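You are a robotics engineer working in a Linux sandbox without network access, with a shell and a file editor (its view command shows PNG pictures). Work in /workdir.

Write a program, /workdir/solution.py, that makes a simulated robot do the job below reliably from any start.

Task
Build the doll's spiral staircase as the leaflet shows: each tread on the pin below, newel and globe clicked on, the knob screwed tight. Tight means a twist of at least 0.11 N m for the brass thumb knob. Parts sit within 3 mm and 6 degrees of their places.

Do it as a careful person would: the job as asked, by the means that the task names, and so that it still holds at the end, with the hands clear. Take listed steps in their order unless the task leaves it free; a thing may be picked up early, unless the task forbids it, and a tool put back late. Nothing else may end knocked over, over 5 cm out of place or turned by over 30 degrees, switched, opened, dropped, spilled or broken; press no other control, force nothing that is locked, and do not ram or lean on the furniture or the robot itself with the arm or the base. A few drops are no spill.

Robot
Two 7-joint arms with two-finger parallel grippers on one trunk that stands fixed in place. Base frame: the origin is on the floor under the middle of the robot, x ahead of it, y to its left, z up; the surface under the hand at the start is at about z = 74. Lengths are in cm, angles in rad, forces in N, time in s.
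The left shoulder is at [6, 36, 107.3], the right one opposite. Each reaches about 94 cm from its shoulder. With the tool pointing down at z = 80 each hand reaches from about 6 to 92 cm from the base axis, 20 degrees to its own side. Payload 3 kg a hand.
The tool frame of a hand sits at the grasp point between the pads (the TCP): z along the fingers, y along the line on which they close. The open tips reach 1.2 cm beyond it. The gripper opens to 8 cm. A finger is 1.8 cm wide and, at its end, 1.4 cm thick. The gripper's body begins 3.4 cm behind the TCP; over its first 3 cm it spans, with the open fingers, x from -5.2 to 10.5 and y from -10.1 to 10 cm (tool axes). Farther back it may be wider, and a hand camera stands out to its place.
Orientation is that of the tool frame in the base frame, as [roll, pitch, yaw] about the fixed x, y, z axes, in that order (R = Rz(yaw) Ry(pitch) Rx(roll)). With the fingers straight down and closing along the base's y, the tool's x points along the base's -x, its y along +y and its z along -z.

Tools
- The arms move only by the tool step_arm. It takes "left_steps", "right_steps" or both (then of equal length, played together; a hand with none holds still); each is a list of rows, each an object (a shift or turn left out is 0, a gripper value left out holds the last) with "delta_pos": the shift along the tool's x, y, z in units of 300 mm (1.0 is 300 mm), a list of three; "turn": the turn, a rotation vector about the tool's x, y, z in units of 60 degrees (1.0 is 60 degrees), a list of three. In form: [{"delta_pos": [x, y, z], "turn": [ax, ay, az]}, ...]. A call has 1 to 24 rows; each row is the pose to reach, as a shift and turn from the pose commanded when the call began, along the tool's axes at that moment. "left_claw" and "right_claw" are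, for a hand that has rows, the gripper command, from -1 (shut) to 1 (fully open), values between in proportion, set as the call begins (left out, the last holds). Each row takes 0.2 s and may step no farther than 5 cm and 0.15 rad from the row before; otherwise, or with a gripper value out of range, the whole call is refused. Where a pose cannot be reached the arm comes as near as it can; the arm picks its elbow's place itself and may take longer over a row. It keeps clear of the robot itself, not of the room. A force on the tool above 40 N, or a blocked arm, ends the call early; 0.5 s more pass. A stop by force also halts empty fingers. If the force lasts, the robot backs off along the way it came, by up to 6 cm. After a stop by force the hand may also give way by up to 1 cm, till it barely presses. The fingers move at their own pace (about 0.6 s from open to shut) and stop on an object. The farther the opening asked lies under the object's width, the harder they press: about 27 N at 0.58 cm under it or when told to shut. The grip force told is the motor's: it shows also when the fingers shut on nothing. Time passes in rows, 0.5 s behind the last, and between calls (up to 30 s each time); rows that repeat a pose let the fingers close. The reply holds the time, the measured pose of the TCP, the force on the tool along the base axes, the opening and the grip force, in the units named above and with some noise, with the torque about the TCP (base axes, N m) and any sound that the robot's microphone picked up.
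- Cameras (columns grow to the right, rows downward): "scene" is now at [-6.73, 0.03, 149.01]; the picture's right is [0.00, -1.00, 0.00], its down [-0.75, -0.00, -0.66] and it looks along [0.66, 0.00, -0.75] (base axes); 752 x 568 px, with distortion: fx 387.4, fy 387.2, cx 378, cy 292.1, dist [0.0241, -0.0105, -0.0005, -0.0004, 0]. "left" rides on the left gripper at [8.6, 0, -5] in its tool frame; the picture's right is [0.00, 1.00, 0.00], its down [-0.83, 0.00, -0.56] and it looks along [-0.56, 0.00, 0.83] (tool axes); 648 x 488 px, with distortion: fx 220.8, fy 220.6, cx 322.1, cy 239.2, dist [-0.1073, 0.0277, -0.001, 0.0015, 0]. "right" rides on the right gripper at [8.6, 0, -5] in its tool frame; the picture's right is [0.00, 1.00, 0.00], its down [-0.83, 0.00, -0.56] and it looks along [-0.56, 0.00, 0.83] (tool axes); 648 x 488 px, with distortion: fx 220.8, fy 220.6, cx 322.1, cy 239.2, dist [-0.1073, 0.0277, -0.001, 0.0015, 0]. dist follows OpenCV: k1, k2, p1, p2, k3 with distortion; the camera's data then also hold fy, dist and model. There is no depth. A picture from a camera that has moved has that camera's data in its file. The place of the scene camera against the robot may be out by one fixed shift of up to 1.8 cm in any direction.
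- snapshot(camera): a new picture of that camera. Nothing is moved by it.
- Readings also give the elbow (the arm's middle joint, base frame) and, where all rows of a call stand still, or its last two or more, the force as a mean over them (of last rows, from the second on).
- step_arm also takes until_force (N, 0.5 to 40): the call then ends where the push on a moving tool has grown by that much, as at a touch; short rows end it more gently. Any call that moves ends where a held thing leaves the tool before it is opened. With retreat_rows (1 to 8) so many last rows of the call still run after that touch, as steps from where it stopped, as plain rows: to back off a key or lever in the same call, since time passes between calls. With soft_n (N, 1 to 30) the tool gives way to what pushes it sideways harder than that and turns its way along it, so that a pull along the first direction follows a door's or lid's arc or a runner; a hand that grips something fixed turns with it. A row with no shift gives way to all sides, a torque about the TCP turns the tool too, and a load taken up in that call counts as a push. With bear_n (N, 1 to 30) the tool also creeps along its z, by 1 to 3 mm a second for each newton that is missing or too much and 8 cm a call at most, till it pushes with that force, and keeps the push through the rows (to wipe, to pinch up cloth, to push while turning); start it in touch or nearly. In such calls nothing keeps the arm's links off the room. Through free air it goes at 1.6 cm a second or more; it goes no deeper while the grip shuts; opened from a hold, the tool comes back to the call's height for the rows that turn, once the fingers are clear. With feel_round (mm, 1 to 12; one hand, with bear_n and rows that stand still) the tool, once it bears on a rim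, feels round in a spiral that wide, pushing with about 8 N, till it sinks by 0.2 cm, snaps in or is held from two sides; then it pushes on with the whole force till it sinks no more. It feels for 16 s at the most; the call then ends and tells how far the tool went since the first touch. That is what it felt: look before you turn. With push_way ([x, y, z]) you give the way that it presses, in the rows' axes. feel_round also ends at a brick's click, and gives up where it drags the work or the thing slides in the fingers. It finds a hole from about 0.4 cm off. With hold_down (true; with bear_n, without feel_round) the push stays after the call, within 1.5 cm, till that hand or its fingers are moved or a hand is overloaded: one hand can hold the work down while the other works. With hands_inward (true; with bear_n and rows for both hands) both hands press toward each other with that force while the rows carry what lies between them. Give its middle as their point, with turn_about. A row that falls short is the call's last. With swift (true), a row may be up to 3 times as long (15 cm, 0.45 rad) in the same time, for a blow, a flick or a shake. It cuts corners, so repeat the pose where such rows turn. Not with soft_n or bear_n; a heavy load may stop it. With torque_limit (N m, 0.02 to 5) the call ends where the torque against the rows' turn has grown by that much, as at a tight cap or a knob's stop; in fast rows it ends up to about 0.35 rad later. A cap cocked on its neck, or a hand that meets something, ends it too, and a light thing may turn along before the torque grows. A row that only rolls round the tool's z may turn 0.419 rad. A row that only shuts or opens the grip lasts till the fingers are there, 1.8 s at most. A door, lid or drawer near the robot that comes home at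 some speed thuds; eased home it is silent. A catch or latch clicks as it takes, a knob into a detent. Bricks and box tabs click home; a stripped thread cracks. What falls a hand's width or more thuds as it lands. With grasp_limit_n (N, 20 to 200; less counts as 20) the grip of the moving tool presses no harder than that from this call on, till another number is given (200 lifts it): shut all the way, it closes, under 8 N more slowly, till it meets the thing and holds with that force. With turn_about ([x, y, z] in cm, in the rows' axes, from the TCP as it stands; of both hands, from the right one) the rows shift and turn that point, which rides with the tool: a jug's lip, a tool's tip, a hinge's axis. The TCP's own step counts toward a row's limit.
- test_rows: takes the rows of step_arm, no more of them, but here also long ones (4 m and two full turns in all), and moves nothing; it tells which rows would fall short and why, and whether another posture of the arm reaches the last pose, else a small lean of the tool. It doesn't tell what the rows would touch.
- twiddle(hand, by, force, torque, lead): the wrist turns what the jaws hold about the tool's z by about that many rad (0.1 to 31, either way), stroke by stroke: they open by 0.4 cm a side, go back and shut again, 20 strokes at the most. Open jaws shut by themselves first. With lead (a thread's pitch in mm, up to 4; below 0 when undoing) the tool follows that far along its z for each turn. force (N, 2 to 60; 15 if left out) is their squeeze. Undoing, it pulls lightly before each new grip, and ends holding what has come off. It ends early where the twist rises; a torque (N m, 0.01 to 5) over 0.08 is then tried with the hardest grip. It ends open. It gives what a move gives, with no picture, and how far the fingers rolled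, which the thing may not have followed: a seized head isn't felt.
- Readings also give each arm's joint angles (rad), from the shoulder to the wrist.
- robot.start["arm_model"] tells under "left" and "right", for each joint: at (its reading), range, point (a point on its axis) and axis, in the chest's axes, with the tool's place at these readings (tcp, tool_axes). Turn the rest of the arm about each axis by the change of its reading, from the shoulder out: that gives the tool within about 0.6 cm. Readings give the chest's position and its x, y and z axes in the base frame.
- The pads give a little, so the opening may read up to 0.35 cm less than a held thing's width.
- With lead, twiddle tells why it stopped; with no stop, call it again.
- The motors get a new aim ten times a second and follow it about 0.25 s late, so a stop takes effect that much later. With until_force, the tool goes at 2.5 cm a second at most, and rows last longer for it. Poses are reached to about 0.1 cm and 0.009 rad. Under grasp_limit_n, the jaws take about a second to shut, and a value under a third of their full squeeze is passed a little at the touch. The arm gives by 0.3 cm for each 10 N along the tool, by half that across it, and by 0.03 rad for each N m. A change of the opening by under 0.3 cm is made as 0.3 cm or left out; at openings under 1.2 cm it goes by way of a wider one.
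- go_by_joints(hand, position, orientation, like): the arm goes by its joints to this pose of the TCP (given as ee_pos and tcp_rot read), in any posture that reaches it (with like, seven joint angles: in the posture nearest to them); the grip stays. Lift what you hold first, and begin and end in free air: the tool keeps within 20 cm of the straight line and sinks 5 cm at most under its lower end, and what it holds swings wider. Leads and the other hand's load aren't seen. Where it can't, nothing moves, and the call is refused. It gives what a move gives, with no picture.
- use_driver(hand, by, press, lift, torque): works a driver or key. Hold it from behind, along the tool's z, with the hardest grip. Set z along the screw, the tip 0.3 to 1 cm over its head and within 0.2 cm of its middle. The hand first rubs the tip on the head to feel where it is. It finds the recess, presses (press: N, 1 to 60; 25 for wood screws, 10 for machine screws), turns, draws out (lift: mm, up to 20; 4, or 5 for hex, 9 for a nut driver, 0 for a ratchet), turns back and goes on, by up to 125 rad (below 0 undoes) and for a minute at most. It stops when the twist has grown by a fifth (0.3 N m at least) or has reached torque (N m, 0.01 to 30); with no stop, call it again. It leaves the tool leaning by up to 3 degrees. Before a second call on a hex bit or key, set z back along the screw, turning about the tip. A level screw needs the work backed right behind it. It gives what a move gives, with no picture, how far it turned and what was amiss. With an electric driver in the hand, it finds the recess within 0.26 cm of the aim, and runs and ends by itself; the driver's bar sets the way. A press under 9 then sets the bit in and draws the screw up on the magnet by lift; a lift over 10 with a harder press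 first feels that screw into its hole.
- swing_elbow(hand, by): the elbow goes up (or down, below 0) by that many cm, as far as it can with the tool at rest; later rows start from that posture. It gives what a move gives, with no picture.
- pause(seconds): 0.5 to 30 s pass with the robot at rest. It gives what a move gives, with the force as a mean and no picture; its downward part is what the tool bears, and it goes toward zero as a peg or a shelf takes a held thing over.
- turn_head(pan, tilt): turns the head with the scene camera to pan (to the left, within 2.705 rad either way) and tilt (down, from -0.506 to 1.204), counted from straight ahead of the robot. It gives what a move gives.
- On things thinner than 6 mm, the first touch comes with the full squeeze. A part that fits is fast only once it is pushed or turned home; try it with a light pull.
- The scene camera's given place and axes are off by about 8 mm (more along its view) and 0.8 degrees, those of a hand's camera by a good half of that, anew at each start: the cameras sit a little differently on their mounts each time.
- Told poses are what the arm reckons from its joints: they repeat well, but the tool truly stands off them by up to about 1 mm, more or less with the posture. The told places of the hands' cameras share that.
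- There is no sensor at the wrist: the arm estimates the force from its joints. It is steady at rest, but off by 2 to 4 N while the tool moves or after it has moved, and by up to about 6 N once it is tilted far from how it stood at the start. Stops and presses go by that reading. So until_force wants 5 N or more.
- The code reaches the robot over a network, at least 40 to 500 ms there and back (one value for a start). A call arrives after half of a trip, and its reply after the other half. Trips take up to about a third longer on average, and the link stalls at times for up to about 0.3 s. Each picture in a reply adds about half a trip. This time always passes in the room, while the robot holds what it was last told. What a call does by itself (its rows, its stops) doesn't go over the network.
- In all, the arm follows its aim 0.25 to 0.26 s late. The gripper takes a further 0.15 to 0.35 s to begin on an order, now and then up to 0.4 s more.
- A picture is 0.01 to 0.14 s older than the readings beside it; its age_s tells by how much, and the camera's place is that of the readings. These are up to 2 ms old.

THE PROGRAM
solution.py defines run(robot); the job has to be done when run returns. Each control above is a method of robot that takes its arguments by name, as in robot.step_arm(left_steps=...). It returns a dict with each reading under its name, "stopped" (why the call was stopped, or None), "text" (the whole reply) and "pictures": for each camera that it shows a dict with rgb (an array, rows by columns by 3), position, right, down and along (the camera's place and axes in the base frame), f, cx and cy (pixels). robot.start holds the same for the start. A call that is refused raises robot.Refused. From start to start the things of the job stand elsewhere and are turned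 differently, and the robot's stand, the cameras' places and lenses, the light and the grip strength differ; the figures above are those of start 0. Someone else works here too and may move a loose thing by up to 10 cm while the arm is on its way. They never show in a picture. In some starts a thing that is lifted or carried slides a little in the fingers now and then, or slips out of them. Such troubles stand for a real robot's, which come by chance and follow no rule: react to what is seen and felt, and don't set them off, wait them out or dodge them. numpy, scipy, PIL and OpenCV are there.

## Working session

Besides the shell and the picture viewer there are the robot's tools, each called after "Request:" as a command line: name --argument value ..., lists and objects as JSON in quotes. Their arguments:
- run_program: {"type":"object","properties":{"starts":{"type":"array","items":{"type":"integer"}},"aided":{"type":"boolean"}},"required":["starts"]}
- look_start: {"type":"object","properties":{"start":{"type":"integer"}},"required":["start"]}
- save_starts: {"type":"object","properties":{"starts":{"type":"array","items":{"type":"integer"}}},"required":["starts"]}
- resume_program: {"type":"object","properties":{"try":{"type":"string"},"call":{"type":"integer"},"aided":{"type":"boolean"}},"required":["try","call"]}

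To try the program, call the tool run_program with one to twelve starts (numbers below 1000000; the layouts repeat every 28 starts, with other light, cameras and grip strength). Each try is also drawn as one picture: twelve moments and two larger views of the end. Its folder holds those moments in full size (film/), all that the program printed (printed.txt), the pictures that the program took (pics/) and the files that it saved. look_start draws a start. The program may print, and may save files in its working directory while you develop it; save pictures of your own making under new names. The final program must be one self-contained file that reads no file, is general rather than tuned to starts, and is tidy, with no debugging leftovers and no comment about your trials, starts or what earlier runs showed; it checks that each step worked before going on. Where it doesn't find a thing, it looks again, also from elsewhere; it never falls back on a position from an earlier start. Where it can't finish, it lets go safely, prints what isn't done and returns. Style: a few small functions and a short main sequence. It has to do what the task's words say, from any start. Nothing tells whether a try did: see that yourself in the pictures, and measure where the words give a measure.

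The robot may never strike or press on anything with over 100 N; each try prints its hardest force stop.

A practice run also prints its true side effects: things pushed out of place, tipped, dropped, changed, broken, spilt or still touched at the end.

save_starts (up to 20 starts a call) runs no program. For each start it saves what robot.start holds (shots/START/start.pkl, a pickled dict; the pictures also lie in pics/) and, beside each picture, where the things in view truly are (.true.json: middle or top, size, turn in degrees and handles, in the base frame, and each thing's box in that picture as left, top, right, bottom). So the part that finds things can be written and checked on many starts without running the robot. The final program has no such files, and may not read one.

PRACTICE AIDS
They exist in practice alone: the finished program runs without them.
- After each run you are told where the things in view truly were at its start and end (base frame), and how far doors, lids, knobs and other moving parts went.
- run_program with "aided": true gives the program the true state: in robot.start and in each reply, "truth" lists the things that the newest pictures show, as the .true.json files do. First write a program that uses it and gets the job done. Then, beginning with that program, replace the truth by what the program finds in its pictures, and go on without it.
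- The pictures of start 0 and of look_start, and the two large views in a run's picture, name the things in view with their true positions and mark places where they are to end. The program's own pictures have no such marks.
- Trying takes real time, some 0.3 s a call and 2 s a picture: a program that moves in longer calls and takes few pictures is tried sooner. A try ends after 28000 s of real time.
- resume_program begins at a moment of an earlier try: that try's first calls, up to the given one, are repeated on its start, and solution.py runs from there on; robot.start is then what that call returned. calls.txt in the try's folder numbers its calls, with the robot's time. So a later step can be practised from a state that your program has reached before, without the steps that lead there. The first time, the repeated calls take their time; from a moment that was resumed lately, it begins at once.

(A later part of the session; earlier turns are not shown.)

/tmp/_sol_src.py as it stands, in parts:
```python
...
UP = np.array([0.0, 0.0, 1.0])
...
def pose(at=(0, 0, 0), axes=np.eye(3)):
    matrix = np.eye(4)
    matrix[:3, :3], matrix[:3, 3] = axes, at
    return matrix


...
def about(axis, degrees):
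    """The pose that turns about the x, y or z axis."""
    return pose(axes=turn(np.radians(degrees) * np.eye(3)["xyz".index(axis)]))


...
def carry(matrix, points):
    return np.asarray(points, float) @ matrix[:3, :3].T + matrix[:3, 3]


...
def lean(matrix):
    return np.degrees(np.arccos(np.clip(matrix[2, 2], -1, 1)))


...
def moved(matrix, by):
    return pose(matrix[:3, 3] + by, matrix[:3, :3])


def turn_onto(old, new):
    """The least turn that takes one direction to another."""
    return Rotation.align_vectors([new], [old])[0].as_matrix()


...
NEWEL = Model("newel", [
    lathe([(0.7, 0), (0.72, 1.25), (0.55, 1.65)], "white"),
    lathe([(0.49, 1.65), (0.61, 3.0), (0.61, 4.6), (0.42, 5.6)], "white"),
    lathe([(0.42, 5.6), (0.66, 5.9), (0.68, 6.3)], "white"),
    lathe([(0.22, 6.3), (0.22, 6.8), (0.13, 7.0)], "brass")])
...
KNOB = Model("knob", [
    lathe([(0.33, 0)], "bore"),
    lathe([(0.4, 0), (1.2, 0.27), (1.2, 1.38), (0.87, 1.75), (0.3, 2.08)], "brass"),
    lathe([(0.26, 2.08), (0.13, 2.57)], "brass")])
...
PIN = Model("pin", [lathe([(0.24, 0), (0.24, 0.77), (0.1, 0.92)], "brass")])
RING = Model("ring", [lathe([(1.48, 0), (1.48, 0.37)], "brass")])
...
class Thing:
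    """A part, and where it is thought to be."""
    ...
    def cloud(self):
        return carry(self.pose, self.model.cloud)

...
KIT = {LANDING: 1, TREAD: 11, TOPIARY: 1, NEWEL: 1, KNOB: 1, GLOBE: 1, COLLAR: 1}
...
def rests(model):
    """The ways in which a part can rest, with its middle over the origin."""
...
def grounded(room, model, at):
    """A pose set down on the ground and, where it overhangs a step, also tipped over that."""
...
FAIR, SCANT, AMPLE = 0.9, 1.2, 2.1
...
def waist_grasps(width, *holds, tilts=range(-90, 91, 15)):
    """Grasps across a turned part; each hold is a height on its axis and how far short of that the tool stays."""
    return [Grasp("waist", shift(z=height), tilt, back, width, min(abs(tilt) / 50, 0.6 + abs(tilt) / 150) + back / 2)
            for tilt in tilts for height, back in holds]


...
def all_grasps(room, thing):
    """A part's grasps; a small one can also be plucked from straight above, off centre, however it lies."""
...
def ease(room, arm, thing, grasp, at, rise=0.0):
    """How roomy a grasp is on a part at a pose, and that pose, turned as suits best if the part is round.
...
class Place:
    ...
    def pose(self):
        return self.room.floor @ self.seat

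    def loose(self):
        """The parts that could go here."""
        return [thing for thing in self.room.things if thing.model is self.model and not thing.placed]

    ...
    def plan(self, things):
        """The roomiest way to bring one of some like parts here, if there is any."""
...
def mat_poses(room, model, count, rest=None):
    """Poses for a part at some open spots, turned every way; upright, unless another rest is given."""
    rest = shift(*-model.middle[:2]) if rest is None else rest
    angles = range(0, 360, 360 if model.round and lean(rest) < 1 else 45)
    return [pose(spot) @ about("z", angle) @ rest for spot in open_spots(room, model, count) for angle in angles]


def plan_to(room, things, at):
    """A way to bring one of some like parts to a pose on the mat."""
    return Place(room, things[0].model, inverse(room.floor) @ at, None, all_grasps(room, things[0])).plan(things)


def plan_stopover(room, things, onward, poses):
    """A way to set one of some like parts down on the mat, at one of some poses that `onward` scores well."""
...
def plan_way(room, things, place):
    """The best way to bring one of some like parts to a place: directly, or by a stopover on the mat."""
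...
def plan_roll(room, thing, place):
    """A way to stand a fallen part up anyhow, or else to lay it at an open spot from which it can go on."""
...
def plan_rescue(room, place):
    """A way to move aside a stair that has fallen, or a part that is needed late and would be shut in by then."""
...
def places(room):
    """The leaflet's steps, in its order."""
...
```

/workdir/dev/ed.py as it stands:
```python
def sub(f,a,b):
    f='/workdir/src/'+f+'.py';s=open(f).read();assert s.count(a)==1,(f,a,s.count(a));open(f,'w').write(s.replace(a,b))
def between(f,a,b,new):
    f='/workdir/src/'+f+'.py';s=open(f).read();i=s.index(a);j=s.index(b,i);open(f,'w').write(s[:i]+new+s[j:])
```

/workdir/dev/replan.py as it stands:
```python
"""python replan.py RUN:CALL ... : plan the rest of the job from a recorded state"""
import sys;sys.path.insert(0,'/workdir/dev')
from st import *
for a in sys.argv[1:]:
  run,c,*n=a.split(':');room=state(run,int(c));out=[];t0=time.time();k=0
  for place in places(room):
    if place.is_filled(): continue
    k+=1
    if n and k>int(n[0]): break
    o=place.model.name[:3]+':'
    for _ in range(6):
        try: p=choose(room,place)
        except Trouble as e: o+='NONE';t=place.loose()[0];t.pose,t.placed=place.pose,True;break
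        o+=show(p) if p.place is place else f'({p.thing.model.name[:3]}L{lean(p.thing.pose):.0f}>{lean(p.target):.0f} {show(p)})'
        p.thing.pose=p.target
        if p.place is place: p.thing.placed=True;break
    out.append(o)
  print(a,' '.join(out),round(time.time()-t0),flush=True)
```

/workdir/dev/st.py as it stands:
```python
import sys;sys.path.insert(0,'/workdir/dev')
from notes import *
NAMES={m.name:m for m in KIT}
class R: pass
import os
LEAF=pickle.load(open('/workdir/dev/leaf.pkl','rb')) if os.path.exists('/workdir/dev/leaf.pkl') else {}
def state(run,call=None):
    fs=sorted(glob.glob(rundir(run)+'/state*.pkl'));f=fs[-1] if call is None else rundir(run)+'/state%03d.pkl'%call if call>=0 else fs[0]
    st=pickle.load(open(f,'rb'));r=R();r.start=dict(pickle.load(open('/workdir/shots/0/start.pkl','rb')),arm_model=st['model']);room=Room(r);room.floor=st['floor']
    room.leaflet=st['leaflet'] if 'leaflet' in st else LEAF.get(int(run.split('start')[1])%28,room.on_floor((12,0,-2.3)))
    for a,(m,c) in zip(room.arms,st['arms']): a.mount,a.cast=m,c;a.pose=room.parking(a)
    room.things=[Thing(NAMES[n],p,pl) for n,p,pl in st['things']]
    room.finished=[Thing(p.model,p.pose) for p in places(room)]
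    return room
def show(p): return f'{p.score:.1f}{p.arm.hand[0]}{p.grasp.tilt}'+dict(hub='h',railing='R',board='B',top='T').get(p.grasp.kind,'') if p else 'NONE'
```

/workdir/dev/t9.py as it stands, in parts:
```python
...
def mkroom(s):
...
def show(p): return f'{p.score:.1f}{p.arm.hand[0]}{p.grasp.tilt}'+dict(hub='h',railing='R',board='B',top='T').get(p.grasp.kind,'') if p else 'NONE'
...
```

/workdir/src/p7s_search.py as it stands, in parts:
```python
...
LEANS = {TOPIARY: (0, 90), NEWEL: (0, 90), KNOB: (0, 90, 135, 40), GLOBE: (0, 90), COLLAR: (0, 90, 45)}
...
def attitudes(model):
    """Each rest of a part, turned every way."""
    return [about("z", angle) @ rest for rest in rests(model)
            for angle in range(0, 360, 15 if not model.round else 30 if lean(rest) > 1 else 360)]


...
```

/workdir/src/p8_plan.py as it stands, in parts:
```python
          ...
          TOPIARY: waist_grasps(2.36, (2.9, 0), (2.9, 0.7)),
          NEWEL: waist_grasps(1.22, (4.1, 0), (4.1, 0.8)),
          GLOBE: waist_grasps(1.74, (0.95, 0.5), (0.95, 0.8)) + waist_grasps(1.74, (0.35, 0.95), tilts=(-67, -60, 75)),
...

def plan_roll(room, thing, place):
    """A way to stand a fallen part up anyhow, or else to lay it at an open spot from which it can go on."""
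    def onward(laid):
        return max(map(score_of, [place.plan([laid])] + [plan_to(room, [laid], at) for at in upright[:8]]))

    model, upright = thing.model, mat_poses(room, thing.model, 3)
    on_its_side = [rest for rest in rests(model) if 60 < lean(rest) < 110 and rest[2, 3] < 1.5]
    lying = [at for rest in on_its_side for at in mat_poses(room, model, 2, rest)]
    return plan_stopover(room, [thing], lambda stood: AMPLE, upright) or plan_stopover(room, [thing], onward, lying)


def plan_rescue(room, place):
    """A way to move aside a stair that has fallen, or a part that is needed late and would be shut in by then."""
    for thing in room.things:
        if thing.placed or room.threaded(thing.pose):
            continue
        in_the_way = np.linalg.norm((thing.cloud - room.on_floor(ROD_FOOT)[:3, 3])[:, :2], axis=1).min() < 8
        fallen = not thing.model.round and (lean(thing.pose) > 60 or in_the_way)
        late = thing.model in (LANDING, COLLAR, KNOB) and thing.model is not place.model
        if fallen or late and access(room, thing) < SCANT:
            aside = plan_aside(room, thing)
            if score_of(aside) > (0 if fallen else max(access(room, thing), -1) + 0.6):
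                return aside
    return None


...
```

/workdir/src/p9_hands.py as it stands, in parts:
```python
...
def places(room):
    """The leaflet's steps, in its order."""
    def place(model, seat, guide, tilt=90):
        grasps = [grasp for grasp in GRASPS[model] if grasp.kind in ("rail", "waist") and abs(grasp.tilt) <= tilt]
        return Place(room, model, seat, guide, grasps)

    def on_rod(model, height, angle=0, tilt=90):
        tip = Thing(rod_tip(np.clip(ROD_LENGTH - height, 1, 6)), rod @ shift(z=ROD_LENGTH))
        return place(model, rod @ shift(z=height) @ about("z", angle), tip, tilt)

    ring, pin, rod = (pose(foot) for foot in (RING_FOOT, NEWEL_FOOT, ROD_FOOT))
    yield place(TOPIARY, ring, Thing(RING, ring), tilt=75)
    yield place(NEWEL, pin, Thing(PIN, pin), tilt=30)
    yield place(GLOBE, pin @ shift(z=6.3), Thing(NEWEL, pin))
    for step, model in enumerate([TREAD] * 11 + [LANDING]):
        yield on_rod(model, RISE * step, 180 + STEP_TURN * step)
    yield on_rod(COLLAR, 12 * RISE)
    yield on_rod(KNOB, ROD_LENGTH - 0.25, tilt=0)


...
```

```bash
cd /workdir; cat src/p6_arm.py; cat dev/devhooks.py dev/main.py dev/build.py; diff -r /tmp/src_033 src | head -0
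```

```text
# ---------------------------------------------------------------- arms

EASY_POSTURE = np.array([0.0, 0.2, 0.0, 1.9, 0.0, 1.0, 0.0])
EMPTY = 0.15


def eased(length):
    """Shares of a move that is `length` full-speed rows long, with a soft start and stop."""
    count = int(np.ceil(1.6 * length)) + 1
    return (1 - np.cos(np.linspace(0, np.pi, count + 1)[1:])) / 2


def line(start, goal, shares):
    spin = turn_vector(start[:3, :3].T @ goal[:3, :3])
    return [pose(start[:3, 3] + s * (goal[:3, 3] - start[:3, 3]), start[:3, :3] @ turn(s * spin))
            for s in shares]


def smooth_line(start, goal, pace=4.5):
    """The rows of a straight move, of at most `pace` cm each."""
    distance, angle = apart(start, goal)
    return line(start, goal, eased(max(distance / pace, angle / 8)))


def rows_from(start, path):
    steps = [inverse(start) @ goal for goal in path]
    return [{"delta_pos": (step[:3, 3] / 30).tolist(),
             "turn": (turn_vector(step[:3, :3]) / (np.pi / 3)).tolist()} for step in steps]


class Arm:
    """One arm: its readings, its kinematics, its moves and its camera."""

    def __init__(self, robot, hand):
        self.robot, self.hand = robot, hand
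        self.mount, self.cast = np.zeros(6), np.ones(3)
        self.side = 1 if hand == "left" else -1
        # The part in the fingers, its pose in the tool's frame, and the opening that frees it.
        self.load, self.held, self.wide = None, None, 8.0
        self.heard = ""
        model = robot.start["arm_model"][hand]
        chest = pose(robot.start["chest position"], np.transpose(robot.start["chest axes"]))
        self.rest, self.limits = np.array(model["at"]), np.array(model["range"])
        self.pivots = carry(chest, model["point"])
        self.hinges = unit(np.array(model["axis"]) @ chest[:3, :3].T)
        self.rest_tool = chest @ pose(model["tcp"], np.transpose(model["tool_axes"]))
        self.read(robot.start)

    def read(self, reply):
        angles = reply[self.hand + "_tcp_rot"]
        self.aim = self.pose = pose(reply[self.hand + "_ee_pos"], Rotation.from_euler("xyz", angles).as_matrix())
        self.joints = np.array(reply[self.hand + "_joint angles"])
        self.opening = reply[self.hand + "_grip_width"]
        self.heard += reply["text"].partition("heard:")[2]
        if "blocked" in (reply.get("stopped") or ""):
            raise Trouble(f"the {self.hand} arm has met something")
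        if self.load and self.opening < EMPTY:
            name, self.load = self.load.model.name, None
            raise Trouble(f"the {name} has slipped out of the fingers")
        return reply

    def call(self, control, **arguments):
        try:
            return self.read(getattr(self.robot, control)(**arguments))
        except self.robot.Refused as refusal:
            raise Trouble(f"the {self.hand} arm refused a move ({refusal})") from refusal

    def to_hold(self, target, height=0.0):
        """The tool's pose that puts the held part at, or some height over, a target."""
        return moved(target, height * UP) @ inverse(self.held)

    def height_over(self, target):
        return (self.pose @ self.held)[2, 3] - target[2, 3]

    def forward(self, joints):
        """Tool poses, and the places and axes of the joints, for rows of joint angles."""
        frame = np.tile(np.eye(4), (len(joints), 1, 1))
        pivots, hinges = [], []
        for pivot, hinge, angle in zip(self.pivots, self.hinges, (joints - self.rest).T):
            pivots.append(frame[:, :3, :3] @ pivot + frame[:, :3, 3])
            hinges.append(frame[:, :3, :3] @ hinge)
            step = np.tile(np.eye(4), (len(joints), 1, 1))
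            step[:, :3, :3] = turn(angle[:, None] * hinge)
            step[:, :3, 3] = pivot - step[:, :3, :3] @ pivot
            frame = frame @ step
        return frame @ self.rest_tool, np.stack(pivots, 1), np.stack(hinges, 1)

    def postures(self, goals):
        """Elbow-up joint angles for tool poses."""
        goals = np.reshape(goals, (-1, 4, 4))
        joints = np.tile(EASY_POSTURE, (len(goals), 1))
        towards = goals[:, :3, 3] - 20 * goals[:, :3, 2] - self.pivots[0]
        joints[:, 0] = joints[:, 2] = np.arctan2(towards[:, 1], towards[:, 0]) * self.hinges[0, 2] / 2
        for _ in range(25):
            tools, pivots, hinges = self.forward(joints)
            error = np.c_[goals[:, :3, 3] - tools[:, :3, 3], 30 * np.cross(tools[:, :3, 2], goals[:, :3, 2])]
            pointing = hinges - (hinges @ tools[:, :3, 2:3]) * tools[:, None, :3, 2]
            effect = np.concatenate([np.cross(hinges, tools[:, None, :3, 3] - pivots), 30 * pointing], 2)
            effect = effect[:, :6]
            push = np.linalg.solve(effect.transpose(0, 2, 1) @ effect + 4 * np.eye(6), error[..., None])
            step = (effect @ push)[..., 0]
            joints[:, :6] += step / np.maximum(1, 2 * np.abs(step).max(1, keepdims=True))
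            joints = np.clip(joints, *self.limits.T)
            joints[:, 3] = np.maximum(joints[:, 3], 0.5)
        tools, pivots, hinges = self.forward(joints)
        roll = np.arctan2(np.sum(np.cross(tools[:, :3, 0], goals[:, :3, 0]) * hinges[:, 6], 1),
                          np.sum(tools[:, :3, 0] * goals[:, :3, 0], 1))
        middle = self.limits[6].mean()
        joints[:, 6] = middle + np.radians(wrap(np.degrees(roll - middle)))
        return joints

    def track(self, joints, path):
        """The joint angles with which the arm follows a path from a posture: it always moves them least."""
        trail = []
        for goal in path:
            for _ in range(2):
                (at,), (pivots,), (hinges,) = self.forward(joints[None])
                effect = np.c_[np.cross(hinges, at[:3, 3] - pivots), 30 * hinges]
                error = np.r_[goal[:3, 3] - at[:3, 3], 30 * turn_vector(goal[:3, :3] @ at[:3, :3].T)]
                step = effect @ np.linalg.solve(effect.T @ effect + np.eye(6), error)
                joints = np.clip(joints + step, *self.limits.T)
            trail.append(joints)
        return np.array(trail)

    def limbs(self, joints, goals):
        """Points along the forearm and the wrist, and the reach to spare in cm, for postures that are meant for tool poses."""
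        tools, pivots, hinges = self.forward(joints)
        miss = np.linalg.norm((goals - tools)[:, :3] * [20, 20, 20, 1], axis=(1, 2))
        stretch = np.linalg.norm(self.pivots[3] - self.pivots[0]) + np.linalg.norm(self.pivots[4] - self.pivots[3])
        spare = stretch - np.linalg.norm(pivots[:, 4] - pivots[:, 0], axis=1)
        to_limit = np.minimum(joints - self.limits[:, 0], self.limits[:, 1] - joints).min(1)
        forearm = np.linspace(pivots[:, 3], pivots[:, 4], 9, axis=1)
        side_plate = forearm[:, 4:] - self.side * hinges[:, 5:6] * np.linspace(3, 7.5, 5)[:, None]
        wrist = pivots[:, 4:5] + 4.4 * self.side * np.cross(hinges[:, 5:6], hinges[:, 6:])
        return np.concatenate([forearm, side_plate, wrist], 1), np.minimum(spare, 15 * (to_limit - 0.1)) - miss

    def follow(self, path, opening=None, **options):
        """Runs through a path; the last reply tells if it was stopped."""
        if opening is not None:
            options[self.hand + "_claw"] = float(np.clip(opening / 4 - 1, -1, 1))
        for first in range(0, len(path), 23):
            chunk = path[max(first - 1, 0):first + 23]
            reply = self.call("step_arm", **{self.hand + "_steps": rows_from(self.aim, chunk)}, **options)
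            distance, angle = apart(self.pose, chunk[-1])
            if reply["stopped"] or distance > 1.0 or angle > 5:
                break
            if distance < 0.15 and angle < 0.8:
                self.aim = line(chunk[-1], self.pose, [0.25])[0]
        return reply

    def check_arrival(self, reply, goal):
        distance, angle = apart(self.pose, goal)
        if reply["stopped"] or distance > 0.5 or angle > 3:
            raise Trouble(f"the {self.hand} arm fell short on its way ({reply['stopped'] or 'out of reach'})")

    def run(self, *corners):
        """Moves straight from corner to corner, in free air."""
        legs = [leg for leg in zip((self.aim, *corners), corners) if max(apart(*leg)) > 0.2]
        if legs:
            path = [step for leg in legs for step in smooth_line(*leg)] + [corners[-1]]
            self.check_arrival(self.follow(path), corners[-1])

    def swing(self, goal, posture):
        """Goes by the joints to a pose and a posture, and tells if the robot agreed to that."""
        angles = Rotation.from_matrix(goal[:3, :3]).as_euler("xyz")
        try:
            reply = self.robot.go_by_joints(hand=self.hand, position=goal[:3, 3].tolist(),
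                                            orientation=angles.tolist(), like=posture.tolist())
        except self.robot.Refused:
            return False
        self.check_arrival(self.read(reply), goal)
        return True

    def glide(self, goal, pace=4.5, **options):
        """Moves straight, by at most `pace` cm a row."""
        return self.follow(smooth_line(self.aim, goal, pace) + [goal], **options)

    def grip(self, opening):
        return self.follow([self.aim], opening)

    def view(self):
        reply = self.robot.snapshot(camera=self.hand)
        view = View(reply["pictures"][self.hand], self.hand, self.pose, self.opening)
        return view.correct(self.mount).balance(self.cast)


import pickle,time,os,inspect
np.set_printoptions(precision=3,suppress=True,linewidth=200)
NOTE=[0];SPY=[None];SAVED=set()
_bal=View.balance
def _balance(self,cast): self.cast=cast;return _bal(self,cast)
View.balance=_balance
_vinit=View.__init__
def _init(self,*a,**k):
    _vinit(self,*a,**k);self.key=SPY[0].calls if SPY[0] else 0
View.__init__=_init
def _dump(v): return dict(key=v.key,hand=v.hand,tool=v.tool,opening=v.opening,focus=v.focus,centre=v.centre,dist=v.dist,camera=v.camera,told=v.told,cast=v.cast)
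def rpy(at):
    h=heading(at);return np.r_[unit(np.cross(UP,at[:3,2]))[:2]*lean(at),h].round(1)
def note(tag,views,model,at,quality,guess=None,**more):
    NOTE[0]+=1
    pickle.dump(dict(tag=tag,views=[_dump(v) for v in views],model=model.name,at=at,quality=quality,guess=guess,**more),open(f'note{NOTE[0]:03d}.pkl','wb'))
    d='' if guess is None else f'd {(at[:3,3]-guess[:3,3]).round(2)} {np.degrees(turn_vector(at[:3,:3]@guess[:3,:3].T)).round(1)}'
    print(f'[{NOTE[0]}] c{SPY[0].calls} {tag} {model.name} '+('' if tag=='hold' else f'at {at[:3,3].round(2)} {rpy(at)} ')+f'{d} q {quality:.2f}',*[f'{k} {v}' for k,v in more.items()])
_fit=fit
def fit(views,model,guess,*a,**k):
    at,q=_fit(views,model,guess,*a,**k)
    if len(views)<=4 and a[1:]!=((2,),) and inspect.stack(0)[1].function not in QUIET: note(inspect.stack(0)[1].function,views,model,at,q,guess)
    return at,q
QUIET={'setup','confirm','best_fit'}
_tinit=Trouble.__init__
def _trouble(self,*a): _tinit(self,*a);print('   TROUBLE c%d'%SPY[0].calls,*a);LOG.append('c%d %s'%(SPY[0].calls,a[0]))
Trouble.__init__=_trouble
class Spy:
    def __init__(s,robot): s._r=robot;s.start=robot.start;s.Refused=robot.Refused;s.calls=0;s.time=robot.start.get('time_s');s.truth={};s.last=None;SPY[0]=s
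    def __getattr__(s,name):
        f=getattr(s._r,name)
        def g(**k):
            s.calls+=1
            try: r=f(**k)
            except s.Refused as e: s.calls-=1;print('   REFUSED',s.calls,name,e);LOG.append('c%d refused %s'%(s.calls,name));raise
            if name=='go_by_joints': print('   SWING',s.calls,'off',np.round(np.array(r[k['hand']+'_joint angles'])-k['like'],2),'q2 %.2f'%k['like'][1],'dt %.1f'%(r['time_s']-s.time))
            s.time=r.get('time_s',s.time);s.last=r
            for t in r.get('truth') or []: s.truth[(t['name'],tuple(t['centre']))]=t
            if 'left_joint angles' in r: open('joints.txt','a').write(repr([s.calls]+[[r[h+k] for k in ('_ee_pos','_tcp_rot','_joint angles','_force')] for h in HANDS])+'\n')
            if r.get('stopped'): print('   STOP',s.calls,name,r['stopped'][:24] if 'as much as was asked' in r['stopped'] else r['stopped'][:200])
            snd=[l for l in r['text'].split('\n') if 'sound' in l.lower() or 'heard' in l.lower()]
            if snd: print('   SOUND',s.calls,snd)
            return r
        return g
MODELS={m.name:m for m in (TREAD,LANDING,NEWEL,GLOBE,TOPIARY,COLLAR,KNOB)}
def state_key(r): return '%.1f_%.0f'%(r['time_s'],r['left_ee_pos'][1])
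def save_state(room,**more):
    r=room.robot;r.readings=r.pause(seconds=0.5)
    st=dict(leaflet=room.leaflet,floor=room.floor,arms=[(a.mount,a.cast) for a in room.arms],things=[(t.model.name,t.pose,t.placed) for t in room.things],calls=r.calls,pegs=room.pegs,model=r.start['arm_model'],more=more,note=NOTE[0])
    os.makedirs('/workdir/states',exist_ok=True)
    pickle.dump(st,open('/workdir/states/%s.pkl'%state_key(r.readings),'wb'));pickle.dump(st,open('state%03d.pkl'%r.calls,'wb'));print('STATE call',r.calls,'time',r.time)
def load_state(robot):
    t=robot.start['time_s'];f='/workdir/states/%s.pkl'%state_key(robot.start)
    if t==0 or not os.path.exists(f): return None,None
    st=pickle.load(open(f,'rb'));robot.start=dict(robot.start,arm_model=st['model']);robot.calls=st['calls'];NOTE[0]=st['note']
    room=Room(robot);room.floor=st['floor'];room.pegs=st.get('pegs',room.pegs);room.leaflet=st['leaflet'] if 'leaflet' in st else room.floor@pickle.load(open('/workdir/dev/leaflets.pkl','rb'))[tuple(np.round(room.floor[:2,3]+.1).astype(int).tolist())]
    for a,(m,c) in zip(room.arms,st['arms']): a.mount,a.cast=m,c
    room.things=[Thing(MODELS[n],p,pl) for n,p,pl in st['things']]
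    return room,st['more']
QUIET|={'spot_pads'}
_choose=choose
def choose(room,place):
    t=time.time();p=_choose(room,place)
    print(f'PLAN c{room.robot.calls} {place.model.name} z{place.pose[2,3]-room.floor[2,3]:.1f} {"" if p.place is place else "STOPOVER "+p.thing.model.name+" "}{p.arm.hand} {p.grasp.kind} {p.grasp.tilt} score {p.score:.2f} from {p.thing.pose[:3,3].round(1)} lean {lean(p.thing.pose):.0f} ({time.time()-t:.0f}s)')
    return p
_stock=take_stock
def take_stock(room,*a,**k):
    _stock(room,*a,**k)
    print('STOCK c%d'%room.robot.calls,'lacks',[m.name for m in KIT if room.lacks(m)],' '.join(f'{t.model.name[:3]}{t.middle.round(1).tolist()}'+(f'L{lean(t.pose):.0f}' if lean(t.pose)>3 else '') for t in room.things if not t.placed))
_run=run;_gb=get_bearings
def get_bearings(room):
    if room.floor is None: _gb(room);save_state(room);print('floor',room.floor[:3,3],heading(room.floor))
def run(robot):
    global Room
    robot=Spy(robot);room,more=load_state(robot)
    if room: Room=lambda r:room
    _run(robot);summary()
LOG=[]
def summary():
    print('SUMMARY t',SPY[0].time,'calls',SPY[0].calls,'|',' | '.join(LOG))
QUIET|={'best_attitude','best_of','<listcomp>'}
_cal=calibrate
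def calibrate(views,z):
    r=_cal(views,z);pickle.dump(([_dump(v) for v in views],r),open('views.pkl','wb'));return r
QUIET|={'measure_hold'}
_mh=measure_hold
def measure_hold(arm,views=None):
    views=views or [arm.view()];before=arm.held;ok=_mh(arm,views);vs=[v.from_tool() for v in views]
    w=arm.pose@arm.held
    note('hold',vs,arm.load.model,arm.held,_fit(vs,arm.load.model,arm.held,(.02,.002),(2,))[1],before,w=(w[:3,3]-FLOOR[0][:3,3]).round(2).tolist()+rpy(w).tolist(),g=arm.opening)
    return ok
FLOOR=[None];_fill=fill
def fill(room,place):
    FLOOR[0]=room.floor;c=room.robot.calls;_fill(room,place)
    if room.robot.calls>c: save_state(room)
_call=Arm.call
def _armcall(self,control,**k):
    r=_call(self,control,**k)
    if control=='twiddle' or 'feel_round' in k: print('   FELT',self.robot.calls,[l for l in r['text'].split('\n') if l.startswith(('fingers','strokes','the '))],self.pose[:3,3],self.opening)
    return r
Arm.call=_armcall
_refit=refit
def refit(views,thing):
    before=thing.pose
    try: return _refit(views,thing)
    finally:
        if thing.model in SMALL: note('refit',views,thing.model,thing.pose,_fit(views[-1:],thing.model,thing.pose,(.05,.01),(2,))[1],before)
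_tf=Room.track_floor
def _track(self,views,guess=None):
    before=self.floor;c=_tf(self,views,guess);FLOOR[0]=self.floor
    if apart(before,self.floor)[0]>.2 or apart(before,self.floor)[1]>.5: print('   FLOOR c%d'%self.robot.calls,self.floor[:2,3].round(2),round(heading(self.floor),1))
    return c
Room.track_floor=_track
import glob,sys
def source(*extra):
    s=''.join(open(f).read() for f in sorted(glob.glob('/workdir/src/p*.py')))
    for e in extra: s+='\n\n'+open(e if e.startswith('/') else '/workdir/dev/'+e).read()
    return s
if __name__=='__main__':
    s=source(*sys.argv[1:]).rstrip()+'\n';compile(s,'solution','exec')
    open('/workdir/solution.py','w').write(s)
```

```bash
cd /workdir; cat > /tmp/d1.py <<'E'
import sys;sys.path.insert(0,'/workdir/dev')
from t9 import *
L,name,k,r=int(sys.argv[1]),sys.argv[2],int(sys.argv[3]),int(sys.argv[4]);model={m.name:m for m in KIT}[name]
room=mkroom(L);steps=list(places(room));room.finished=[Thing(p.model,p.pose) for p in steps]
place=steps[k]
for p in steps[:k]:
    if p.loose(): t=p.loose()[0];t.pose,t.placed=p.pose,True
    else: room.things.append(Thing(p.model,p.pose,True))
room.things=[t for t in room.things if t.placed]
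rest=rests(model)[r]
for h in (0,90,180,270):
  at=next(grounded(room,model,pose(carry(room.floor,(-12,25,0)))@about('z',h)@rest));th=Thing(model,at);room.things=[t for t in room.things if t.placed]+[th]
  print('h',h,'z',at[2,3],lean(at))
  up=mat_poses(room,model,3)
  o=[]
  for g in all_grasps(room,th):
    a=max(ease(room,arm,th,g,th.pose)[0] for arm in room.arms)
    if a>-9: 
        b=max(ease(room,arm,th,g,u,1)[0] for arm in room.arms for u in up[:3])
        o.append('%s%d/%.2f:%.1f,%.1f'%(g.kind[0],g.tilt,g.cost,a,b))
  print(' '.join(o))
  print(show(plan_roll(room,th,place)), show(plan_way(room,[th],place)))
E
export OMP_NUM_THREADS=1; python /tmp/d1.py 13 newel 1 1 & python /tmp/d1.py 21 knob 16 1; wait
```

```text
h 0 z 75.61999999999999 89.99999999999999
w-90/1.60:2.7,-inf w90/1.60:2.7,-inf
NONE NONE
h 90 z 75.61999999999999 89.99999999999999
w-90/1.60:1.9,-inf w90/1.60:2.7,-inf
NONE NONE
h 180 z 75.61999999999999 89.99999999999999
w-90/1.60:2.7,-inf w90/1.60:2.7,-inf
NONE NONE
h 270 z 75.61999999999999 89.99999999999999
w-90/1.60:2.7,-inf w90/1.60:1.8,-inf
NONE NONE
h 0 z 76.1 89.99999999999999
w-60/1.27:2.0,-inf w-45/1.29:1.8,-inf w-75/1.38:2.7,-inf w75/1.38:2.7,-inf w-60/1.39:2.7,-inf w60/1.39:1.6,-inf w-90/1.48:2.8,-inf w90/1.48:2.8,-inf w-75/1.49:2.8,-inf w75/1.49:2.7,-inf w-90/1.59:2.8,-inf w90/1.59:2.7,-inf w-120/1.65:1.5,-inf w120/1.65:1.5,-inf t0/1.60:2.7,-inf t0/1.60:2.8,-inf t0/1.60:2.8,-inf t0/1.60:2.8,-inf t0/1.60:2.7,-inf t0/1.60:2.7,-inf t0/1.60:2.7,-inf t0/1.60:2.7,-inf t0/1.60:2.7,-inf t0/1.60:2.8,-inf t0/1.60:2.8,-inf t0/1.60:2.8,-inf t0/1.60:2.8,-inf t0/1.60:2.8,-inf t0/1.60:2.8,-inf t0/1.60:2.7,-inf t0/1.60:2.7,-inf t0/1.60:2.7,-inf t0/1.60:2.7,-inf t0/1.60:2.2,-inf t0/1.60:1.8,-inf t0/1.60:1.8,-inf t0/1.60:2.4,-inf t0/1.60:2.7,-inf t0/1.75:2.7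,-inf t0/1.75:2.8,-inf t0/1.75:2.8,-inf t0/1.75:2.8,-inf t0/1.75:2.7,-inf t0/1.75:2.7,-inf t0/1.75:2.7,-inf t0/1.75:2.7,-inf t0/1.75:2.7,-inf t0/1.75:2.8,-inf t0/1.75:2.8,-inf t0/1.75:2.8,-inf t0/1.75:2.8,-inf t0/1.75:2.8,-inf t0/1.75:2.8,-inf t0/1.75:2.7,-inf t0/1.75:2.7,-inf t0/1.75:2.5,-inf t0/1.75:2.5,-inf t0/1.75:2.2,-inf t0/1.75:2.0,-inf t0/1.75:1.8,-inf t0/1.75:2.3,-inf t0/1.75:2.7,-inf t0/1.75:2.7,-inf t0/1.75:2.8,-inf t0/1.75:2.8,-inf t0/1.75:2.8,-inf t0/1.75:2.7,-inf t0/1.75:2.7,-inf t0/1.75:2.7,-inf t0/1.75:2.7,-inf t0/1.75:2.7,-inf t0/1.75:2.8,-inf t0/1.75:2.8,-inf t0/1.75:2.8,-inf t0/1.75:2.8,-inf t0/1.75:2.8,-inf t0/1.75:2.8,-inf t0/1.75:2.7,-inf t0/1.75:2.7,-inf t0/1.75:2.7,-inf t0/1.75:2.7,-inf t0/1.75:2.0,-inf t0/1.75:1.8,-inf t0/1.75:1.8,-inf t0/1.75:2.4,-inf t0/1.75:2.7,-inf
NONE NONE
h 90 z 76.1 89.99999999999999
w-60/1.27:2.1,-inf w-45/1.29:2.6,-inf w-75/1.38:2.7,-inf w75/1.38:2.7,-inf w-60/1.39:2.7,-inf w60/1.39:1.6,-inf w-90/1.48:1.9,-inf w90/1.48:2.8,-inf w-75/1.49:2.7,-inf w75/1.49:2.8,-inf w-90/1.59:1.9,-inf w90/1.59:2.8,-inf w120/1.65:1.7,-inf t0/1.60:2.7,-inf t0/1.60:2.7,-inf t0/1.60:2.7,-inf t0/1.60:2.8,-inf t0/1.60:2.8,-inf t0/1.60:2.8,-inf t0/1.60:2.8,-inf t0/1.60:2.8,-inf t0/1.60:2.8,-inf t0/1.60:2.8,-inf t0/1.60:2.7,-inf t0/1.60:2.7,-inf t0/1.60:2.7,-inf t0/1.60:2.7,-inf t0/1.60:2.7,-inf t0/1.60:2.7,-inf t0/1.60:2.7,-inf t0/1.60:2.3,-inf t0/1.60:1.9,-inf t0/1.60:1.9,-inf t0/1.60:1.9,-inf t0/1.60:1.9,-inf t0/1.60:2.3,-inf t0/1.60:2.7,-inf t0/1.75:2.7,-inf t0/1.75:2.7,-inf t0/1.75:2.7,-inf t0/1.75:2.8,-inf t0/1.75:2.8,-inf t0/1.75:2.8,-inf t0/1.75:2.8,-inf t0/1.75:2.8,-inf t0/1.75:2.8,-inf t0/1.75:2.8,-inf t0/1.75:2.8,-inf t0/1.75:2.7,-inf t0/1.75:2.7,-inf t0/1.75:2.7,-inf t0/1.75:2.7,-inf t0/1.75:2.7,-inf t0/1.75:2.7,-inf t0/1.75:2.3,-inf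 t0/1.75:1.8,-inf t0/1.75:1.8,-inf t0/1.75:1.9,-inf t0/1.75:1.9,-inf t0/1.75:2.3,-inf t0/1.75:2.7,-inf t0/1.75:2.7,-inf t0/1.75:2.7,-inf t0/1.75:2.7,-inf t0/1.75:2.8,-inf t0/1.75:2.8,-inf t0/1.75:2.8,-inf t0/1.75:2.8,-inf t0/1.75:2.8,-inf t0/1.75:2.8,-inf t0/1.75:2.8,-inf t0/1.75:2.7,-inf t0/1.75:2.7,-inf t0/1.75:2.7,-inf t0/1.75:2.7,-inf t0/1.75:2.7,-inf t0/1.75:2.7,-inf t0/1.75:2.7,-inf t0/1.75:2.3,-inf t0/1.75:1.9,-inf t0/1.75:1.9,-inf t0/1.75:1.9,-inf t0/1.75:1.9,-inf t0/1.75:2.5,-inf t0/1.75:2.7,-inf
NONE NONE
h 180 z 76.1 89.99999999999999
w-60/1.27:1.8,-inf w60/1.27:1.8,-inf w-45/1.29:2.4,-inf w-75/1.38:2.7,-inf w75/1.38:2.7,-inf w-60/1.39:2.5,-inf w60/1.39:2.3,-inf w-90/1.48:2.7,-inf w90/1.48:2.8,-inf w-75/1.49:2.7,-inf w75/1.49:2.7,-inf w-90/1.59:2.7,-inf w90/1.59:2.8,-inf w120/1.65:1.7,-inf t0/1.60:2.7,-inf t0/1.60:2.8,-inf t0/1.60:2.8,-inf t0/1.60:2.8,-inf t0/1.60:2.7,-inf t0/1.60:2.7,-inf t0/1.60:2.7,-inf t0/1.60:2.7,-inf t0/1.60:2.7,-inf t0/1.60:2.8,-inf t0/1.60:2.8,-inf t0/1.60:2.8,-inf t0/1.60:2.8,-inf t0/1.60:2.8,-inf t0/1.60:2.8,-inf t0/1.60:2.7,-inf t0/1.60:2.7,-inf t0/1.60:2.7,-inf t0/1.60:2.7,-inf t0/1.60:2.1,-inf t0/1.60:1.7,-inf t0/1.60:1.7,-inf t0/1.60:2.3,-inf t0/1.60:2.7,-inf t0/1.75:2.7,-inf t0/1.75:2.8,-inf t0/1.75:2.8,-inf t0/1.75:2.8,-inf t0/1.75:2.7,-inf t0/1.75:2.7,-inf t0/1.75:2.7,-inf t0/1.75:2.7,-inf t0/1.75:2.8,-inf t0/1.75:2.8,-inf t0/1.75:2.8,-inf t0/1.75:2.8,-inf t0/1.75:2.8,-inf t0/1.75:2.8,-inf t0/1.75:2.8,-inf t0/1.75:2.7,-inf t0/1.75:2.7,-inf t0/1.75:2.5,-inf t0/1.75:2.4,-inf t0/1.75:2.1,-inf t0/1.75:2.0,-inf t0/1.75:1.8,-inf t0/1.75:2.3,-inf t0/1.75:2.7,-inf t0/1.75:2.7,-inf t0/1.75:2.8,-inf t0/1.75:2.8,-inf t0/1.75:2.8,-inf t0/1.75:2.8,-inf t0/1.75:2.7,-inf t0/1.75:2.7,-inf t0/1.75:2.7,-inf t0/1.75:2.7,-inf t0/1.75:2.8,-inf t0/1.75:2.8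,-inf t0/1.75:2.8,-inf t0/1.75:2.8,-inf t0/1.75:2.8,-inf t0/1.75:2.8,-inf t0/1.75:2.7,-inf t0/1.75:2.7,-inf t0/1.75:2.7,-inf t0/1.75:2.7,-inf t0/1.75:1.9,-inf t0/1.75:1.8,-inf t0/1.75:1.7,-inf t0/1.75:2.3,-inf t0/1.75:2.7,-inf
NONE NONE
h 270 z 76.1 89.99999999999999
w-60/1.27:2.1,-inf w-45/1.29:2.3,-inf w-75/1.38:2.7,-inf w75/1.38:2.2,-inf w-60/1.39:2.8,-inf w60/1.39:1.3,-inf w-90/1.48:2.8,-inf w90/1.48:1.7,-inf w-75/1.49:2.8,-inf w75/1.49:2.3,-inf w-90/1.59:2.8,-inf w90/1.59:1.7,-inf w120/1.65:1.7,-inf t0/1.60:2.7,-inf t0/1.60:2.7,-inf t0/1.60:2.7,-inf t0/1.60:2.8,-inf t0/1.60:2.8,-inf t0/1.60:2.8,-inf t0/1.60:2.8,-inf t0/1.60:2.8,-inf t0/1.60:2.8,-inf t0/1.60:2.8,-inf t0/1.60:2.7,-inf t0/1.60:2.7,-inf t0/1.60:2.7,-inf t0/1.60:2.7,-inf t0/1.60:2.7,-inf t0/1.60:2.7,-inf t0/1.60:2.7,-inf t0/1.60:2.3,-inf t0/1.60:1.7,-inf t0/1.60:1.7,-inf t0/1.60:1.7,-inf t0/1.60:1.7,-inf t0/1.60:2.3,-inf t0/1.60:2.7,-inf t0/1.75:2.7,-inf t0/1.75:2.7,-inf t0/1.75:2.7,-inf t0/1.75:2.8,-inf t0/1.75:2.8,-inf t0/1.75:2.8,-inf t0/1.75:2.8,-inf t0/1.75:2.8,-inf t0/1.75:2.8,-inf t0/1.75:2.8,-inf t0/1.75:2.7,-inf t0/1.75:2.7,-inf t0/1.75:2.7,-inf t0/1.75:2.7,-inf t0/1.75:2.7,-inf t0/1.75:2.7,-inf t0/1.75:2.7,-inf t0/1.75:2.3,-inf t0/1.75:1.7,-inf t0/1.75:1.7,-inf t0/1.75:1.7,-inf t0/1.75:1.7,-inf t0/1.75:2.3,-inf t0/1.75:2.7,-inf t0/1.75:2.7,-inf t0/1.75:2.7,-inf t0/1.75:2.7,-inf t0/1.75:2.8,-inf t0/1.75:2.8,-inf t0/1.75:2.8,-inf t0/1.75:2.8,-inf t0/1.75:2.8,-inf t0/1.75:2.8,-inf t0/1.75:2.8,-inf t0/1.75:2.7,-inf t0/1.75:2.7,-inf t0/1.75:2.7,-inf t0/1.75:2.7,-inf t0/1.75:2.7,-inf t0/1.75:2.7,-inf t0/1.75:2.7,-inf t0/1.75:2.3,-inf t0/1.75:1.8,-inf t0/1.75:1.7,-inf t0/1.75:1.7,-inf t0/1.75:1.7,-inf t0/1.75:2.5,-inf t0/1.75:2.7,-inf
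NONE NONE
```

```bash
cd /workdir; grep -n "def finger_boxes" -A8 src/*.py | cut -d- -f3-; cat dev/ed.py; cat > /tmp/e1.py <<'E'
import sys;sys.path.insert(0,'/workdir/dev')
from ed import *
between('p7s_search','def rests(model):','def attitudes(model):','''def resting(model, at):
    """A part turned as at some pose, set down with its middle over the origin."""
    return moved(at, -np.r_[carry(at, model.middle)[:2], carry(at, model.points)[:, 2].min()])


def rests(model):
    """The ways in which a part can rest."""
    if model.round:
        return [resting(model, about("y", angle)) for angle in LEANS[model]]
    hull, downs = ConvexHull(model.points).equations, [-UP]
    depths = -(hull[:, :3] @ model.cloud.mean(0) + hull[:, 3])
    for normal, depth in zip(hull[:, :3], depths):
        if depth <= depths[hull[:, :3] @ normal > 0.95].min() and max(downs @ normal) < 0.95:
            downs.append(normal)
    return [resting(model, pose(axes=turn_onto(down, -UP))) for down in downs]


''')
E
python /tmp/e1.py; sed -n 8,36p src/p7s_search.py
```

```text
src/p5_fit.py:14:def finger_boxes(opening):
    """Middle and half size, in the tool's frame, of each finger's tip and root."""
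    return [box for side in (-1, 1) for box in (((0, side * (opening / 2 + 0.7), 0.1), (0.95, 0.7, 1.1)),
                                                ((0, side * (opening / 2 + 1.8), -2.3), (1.05, 1.2, 1.3)))]


def in_sight(view, points):
    """Which points lie in the picture and are not hidden by the hand that took it."""
    seen = view.inside(view.project(points), 4)
def sub(f,a,b):
    f='/workdir/src/'+f+'.py';s=open(f).read();assert s.count(a)==1,(f,a,s.count(a));open(f,'w').write(s.replace(a,b))
def between(f,a,b,new):
    f='/workdir/src/'+f+'.py';s=open(f).read();i=s.index(a);j=s.index(b,i);open(f,'w').write(s[:i]+new+s[j:])


def resting(model, at):
    """A part turned as at some pose, set down with its middle over the origin."""
    return moved(at, -np.r_[carry(at, model.middle)[:2], carry(at, model.points)[:, 2].min()])


def rests(model):
    """The ways in which a part can rest."""
    if model.round:
        return [resting(model, about("y", angle)) for angle in LEANS[model]]
    hull, downs = ConvexHull(model.points).equations, [-UP]
    depths = -(hull[:, :3] @ model.cloud.mean(0) + hull[:, 3])
    for normal, depth in zip(hull[:, :3], depths):
        if depth <= depths[hull[:, :3] @ normal > 0.95].min() and max(downs @ normal) < 0.95:
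            downs.append(normal)
    return [resting(model, pose(axes=turn_onto(down, -UP))) for down in downs]


def attitudes(model):
    """Each rest of a part, turned every way."""
    return [about("z", angle) @ rest for rest in rests(model)
            for angle in range(0, 360, 15 if not model.round else 30 if lean(rest) > 1 else 360)]


def unhidden(view):
    """A mask of the pixels that the hand itself leaves free."""
    rows, cols = view.rgb.shape[:2]
    coarse = np.mgrid[4:cols:8, 4:rows:8].T
```

```bash
cd /workdir; cat > /tmp/e2.py <<'E'
import sys;sys.path.insert(0,'/workdir/dev')
from ed import *
sub('p8_plan','''          NEWEL: waist_grasps(1.22, (4.1, 0), (4.1, 0.8)),''','''          NEWEL: waist_grasps(1.22, (4.1, 0), (4.1, 0.8), tilts=range(-30, 31, 15))
          + waist_grasps(1.22, (4.3, 0.85), tilts=(-90, -75, 75, 90)),''')
sub('p9_hands','''Thing(PIN, pin), tilt=30)''','''Thing(PIN, pin))''')
sub('p9_hands','''Thing(RING, ring), tilt=75)''','''Thing(RING, ring))''')
between('p8_plan','def plan_roll(','def plan_rescue(','''def plan_roll(room, thing, place):
    """A way to stand a fallen part up anyhow, or else to lay it at an open spot from which it can go on."""
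    def onward(laid):
        return max(map(score_of, [place.plan([laid])] + [plan_to(room, [laid], at) for at in standing[:8]]))

    # The hand cannot turn the knob all the way up, but from a slant it rights itself.
    model = thing.model
    standing = mat_poses(room, model, 3, resting(model, about("y", 35)) if model is KNOB else None)
    on_its_side = [rest for rest in rests(model) if 60 < lean(rest) < 110 and rest[2, 3] < 1.5]
    lying = [at for rest in on_its_side + [resting(model, thing.pose)] for at in mat_poses(room, model, 2, rest)]
    return plan_stopover(room, [thing], lambda stood: AMPLE, standing) or plan_stopover(room, [thing], onward, lying)


''')
E
python /tmp/e2.py; export OMP_NUM_THREADS=1; (N=4 python dev/fallen.py 13 newel 1 1;N=4 python dev/fallen.py 3 newel 1 1; python dev/replan.py 033_start114:126:1) & (N=4 python dev/fallen.py 13 topiary 0 1; N=4 python dev/fallen.py 21 knob 16 1,2); wait
```

```text
newel rest 1 [-1.  0.  0.] [ 5. 25.] 292 gap 0.6 :(tre2.1l30)(tre2.1l-15)(new0.4l-90)(new0.9r75)2.7l0 11
newel rest 1 [-1.  0.  0.] [-14. -30.] 341 gap 5.9 :(tre2.1r15)NONE 5
newel rest 1 [-1.  0.  0.] [ -3. -35.] 328 gap 1.1 :(tre2.1r30)(lan2.1r30)(new0.9r75)2.7l0 6
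newel rest 1 [-1.  0.  0.] [  9. -15.] 293 gap 1.5 :NONE 0
topiary rest 1 [-1.  0.  0.] [ 5. 25.] 292 gap 0.8 :(tre2.1l30)(tre2.1l-15)NONE 23
newel rest 1 [-1.  0.  0.] [-18.  -8.] 186 gap 2.4 :(tre2.1l30)(col1.6l0)0.0l90 4
newel rest 1 [-1.  0.  0.] [  8. -14.] 113 gap 0.5 :NONE 0
newel rest 1 [-1.  0.  0.] [  2. -33.] 255 gap 4.1 :(tre2.1l30)(new0.9r75)2.7l0 3
newel rest 1 [-1.  0.  0.] [-10. -29.] 238 gap 0.7 :(tre2.1l30)(tre2.1l15)(col1.6r0)NONE 3
topiary rest 1 [-1.  0.  0.] [-14. -30.] 341 gap 5.9 :(tre2.1r15)NONE 18
topiary rest 1 [-1.  0.  0.] [ -3. -35.] 328 gap 0.9 :(tre2.1r30)(lan2.1r30)(top1.0r60)1.2l45 16
topiary rest 1 [-1.  0.  0.] [  9. -15.] 293 gap 2.2 :NONE 1
knob rest 1 [-1.  0.  0.] [2. 7.] 256 gap 1.5 :NONE 3
knob rest 1 [-1.  0.  0.] [-19.   9.] 353 gap 8.7 :(kno1.7r75)1.8r0 4
knob rest 1 [-1.  0.  0.] [ -9. -27.] 345 gap 15.7 :(kno1.7r-60)(kno1.9l0)1.9r0 5
knob rest 1 [-1.  0.  0.] [ -1. -21.] 242 gap 9.7 :(kno1.8r-45)1.8r0 3
033_start114:126:1 glo:(gloL75>75 0.8r0T)0.8r75 66
knob rest 2 [-0.71  0.   -0.71] [  9. -20.] 307 gap 8.8 :(kno0.0r0T)(kno1.7r-45)(kno1.9l0)1.9r0 72
knob rest 2 [-0.71  0.   -0.71] [ -0. -19.] 67 gap 8.5 :(kno0.9r0T)(kno1.7r-45)(kno1.9l0)1.9r0 69
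knob rest 2 [-0.71  0.   -0.71] [-14.  -2.] 274 gap 3.5 :(kno1.0r0T)(kno1.7r-45)(kno1.9l0)1.9r0 73
knob rest 2 [-0.71  0.   -0.71] [  2. -22.] 261 gap 10.3 :(kno1.3r0T)(kno1.7r-45)(kno1.9l0)1.9r0 70
```

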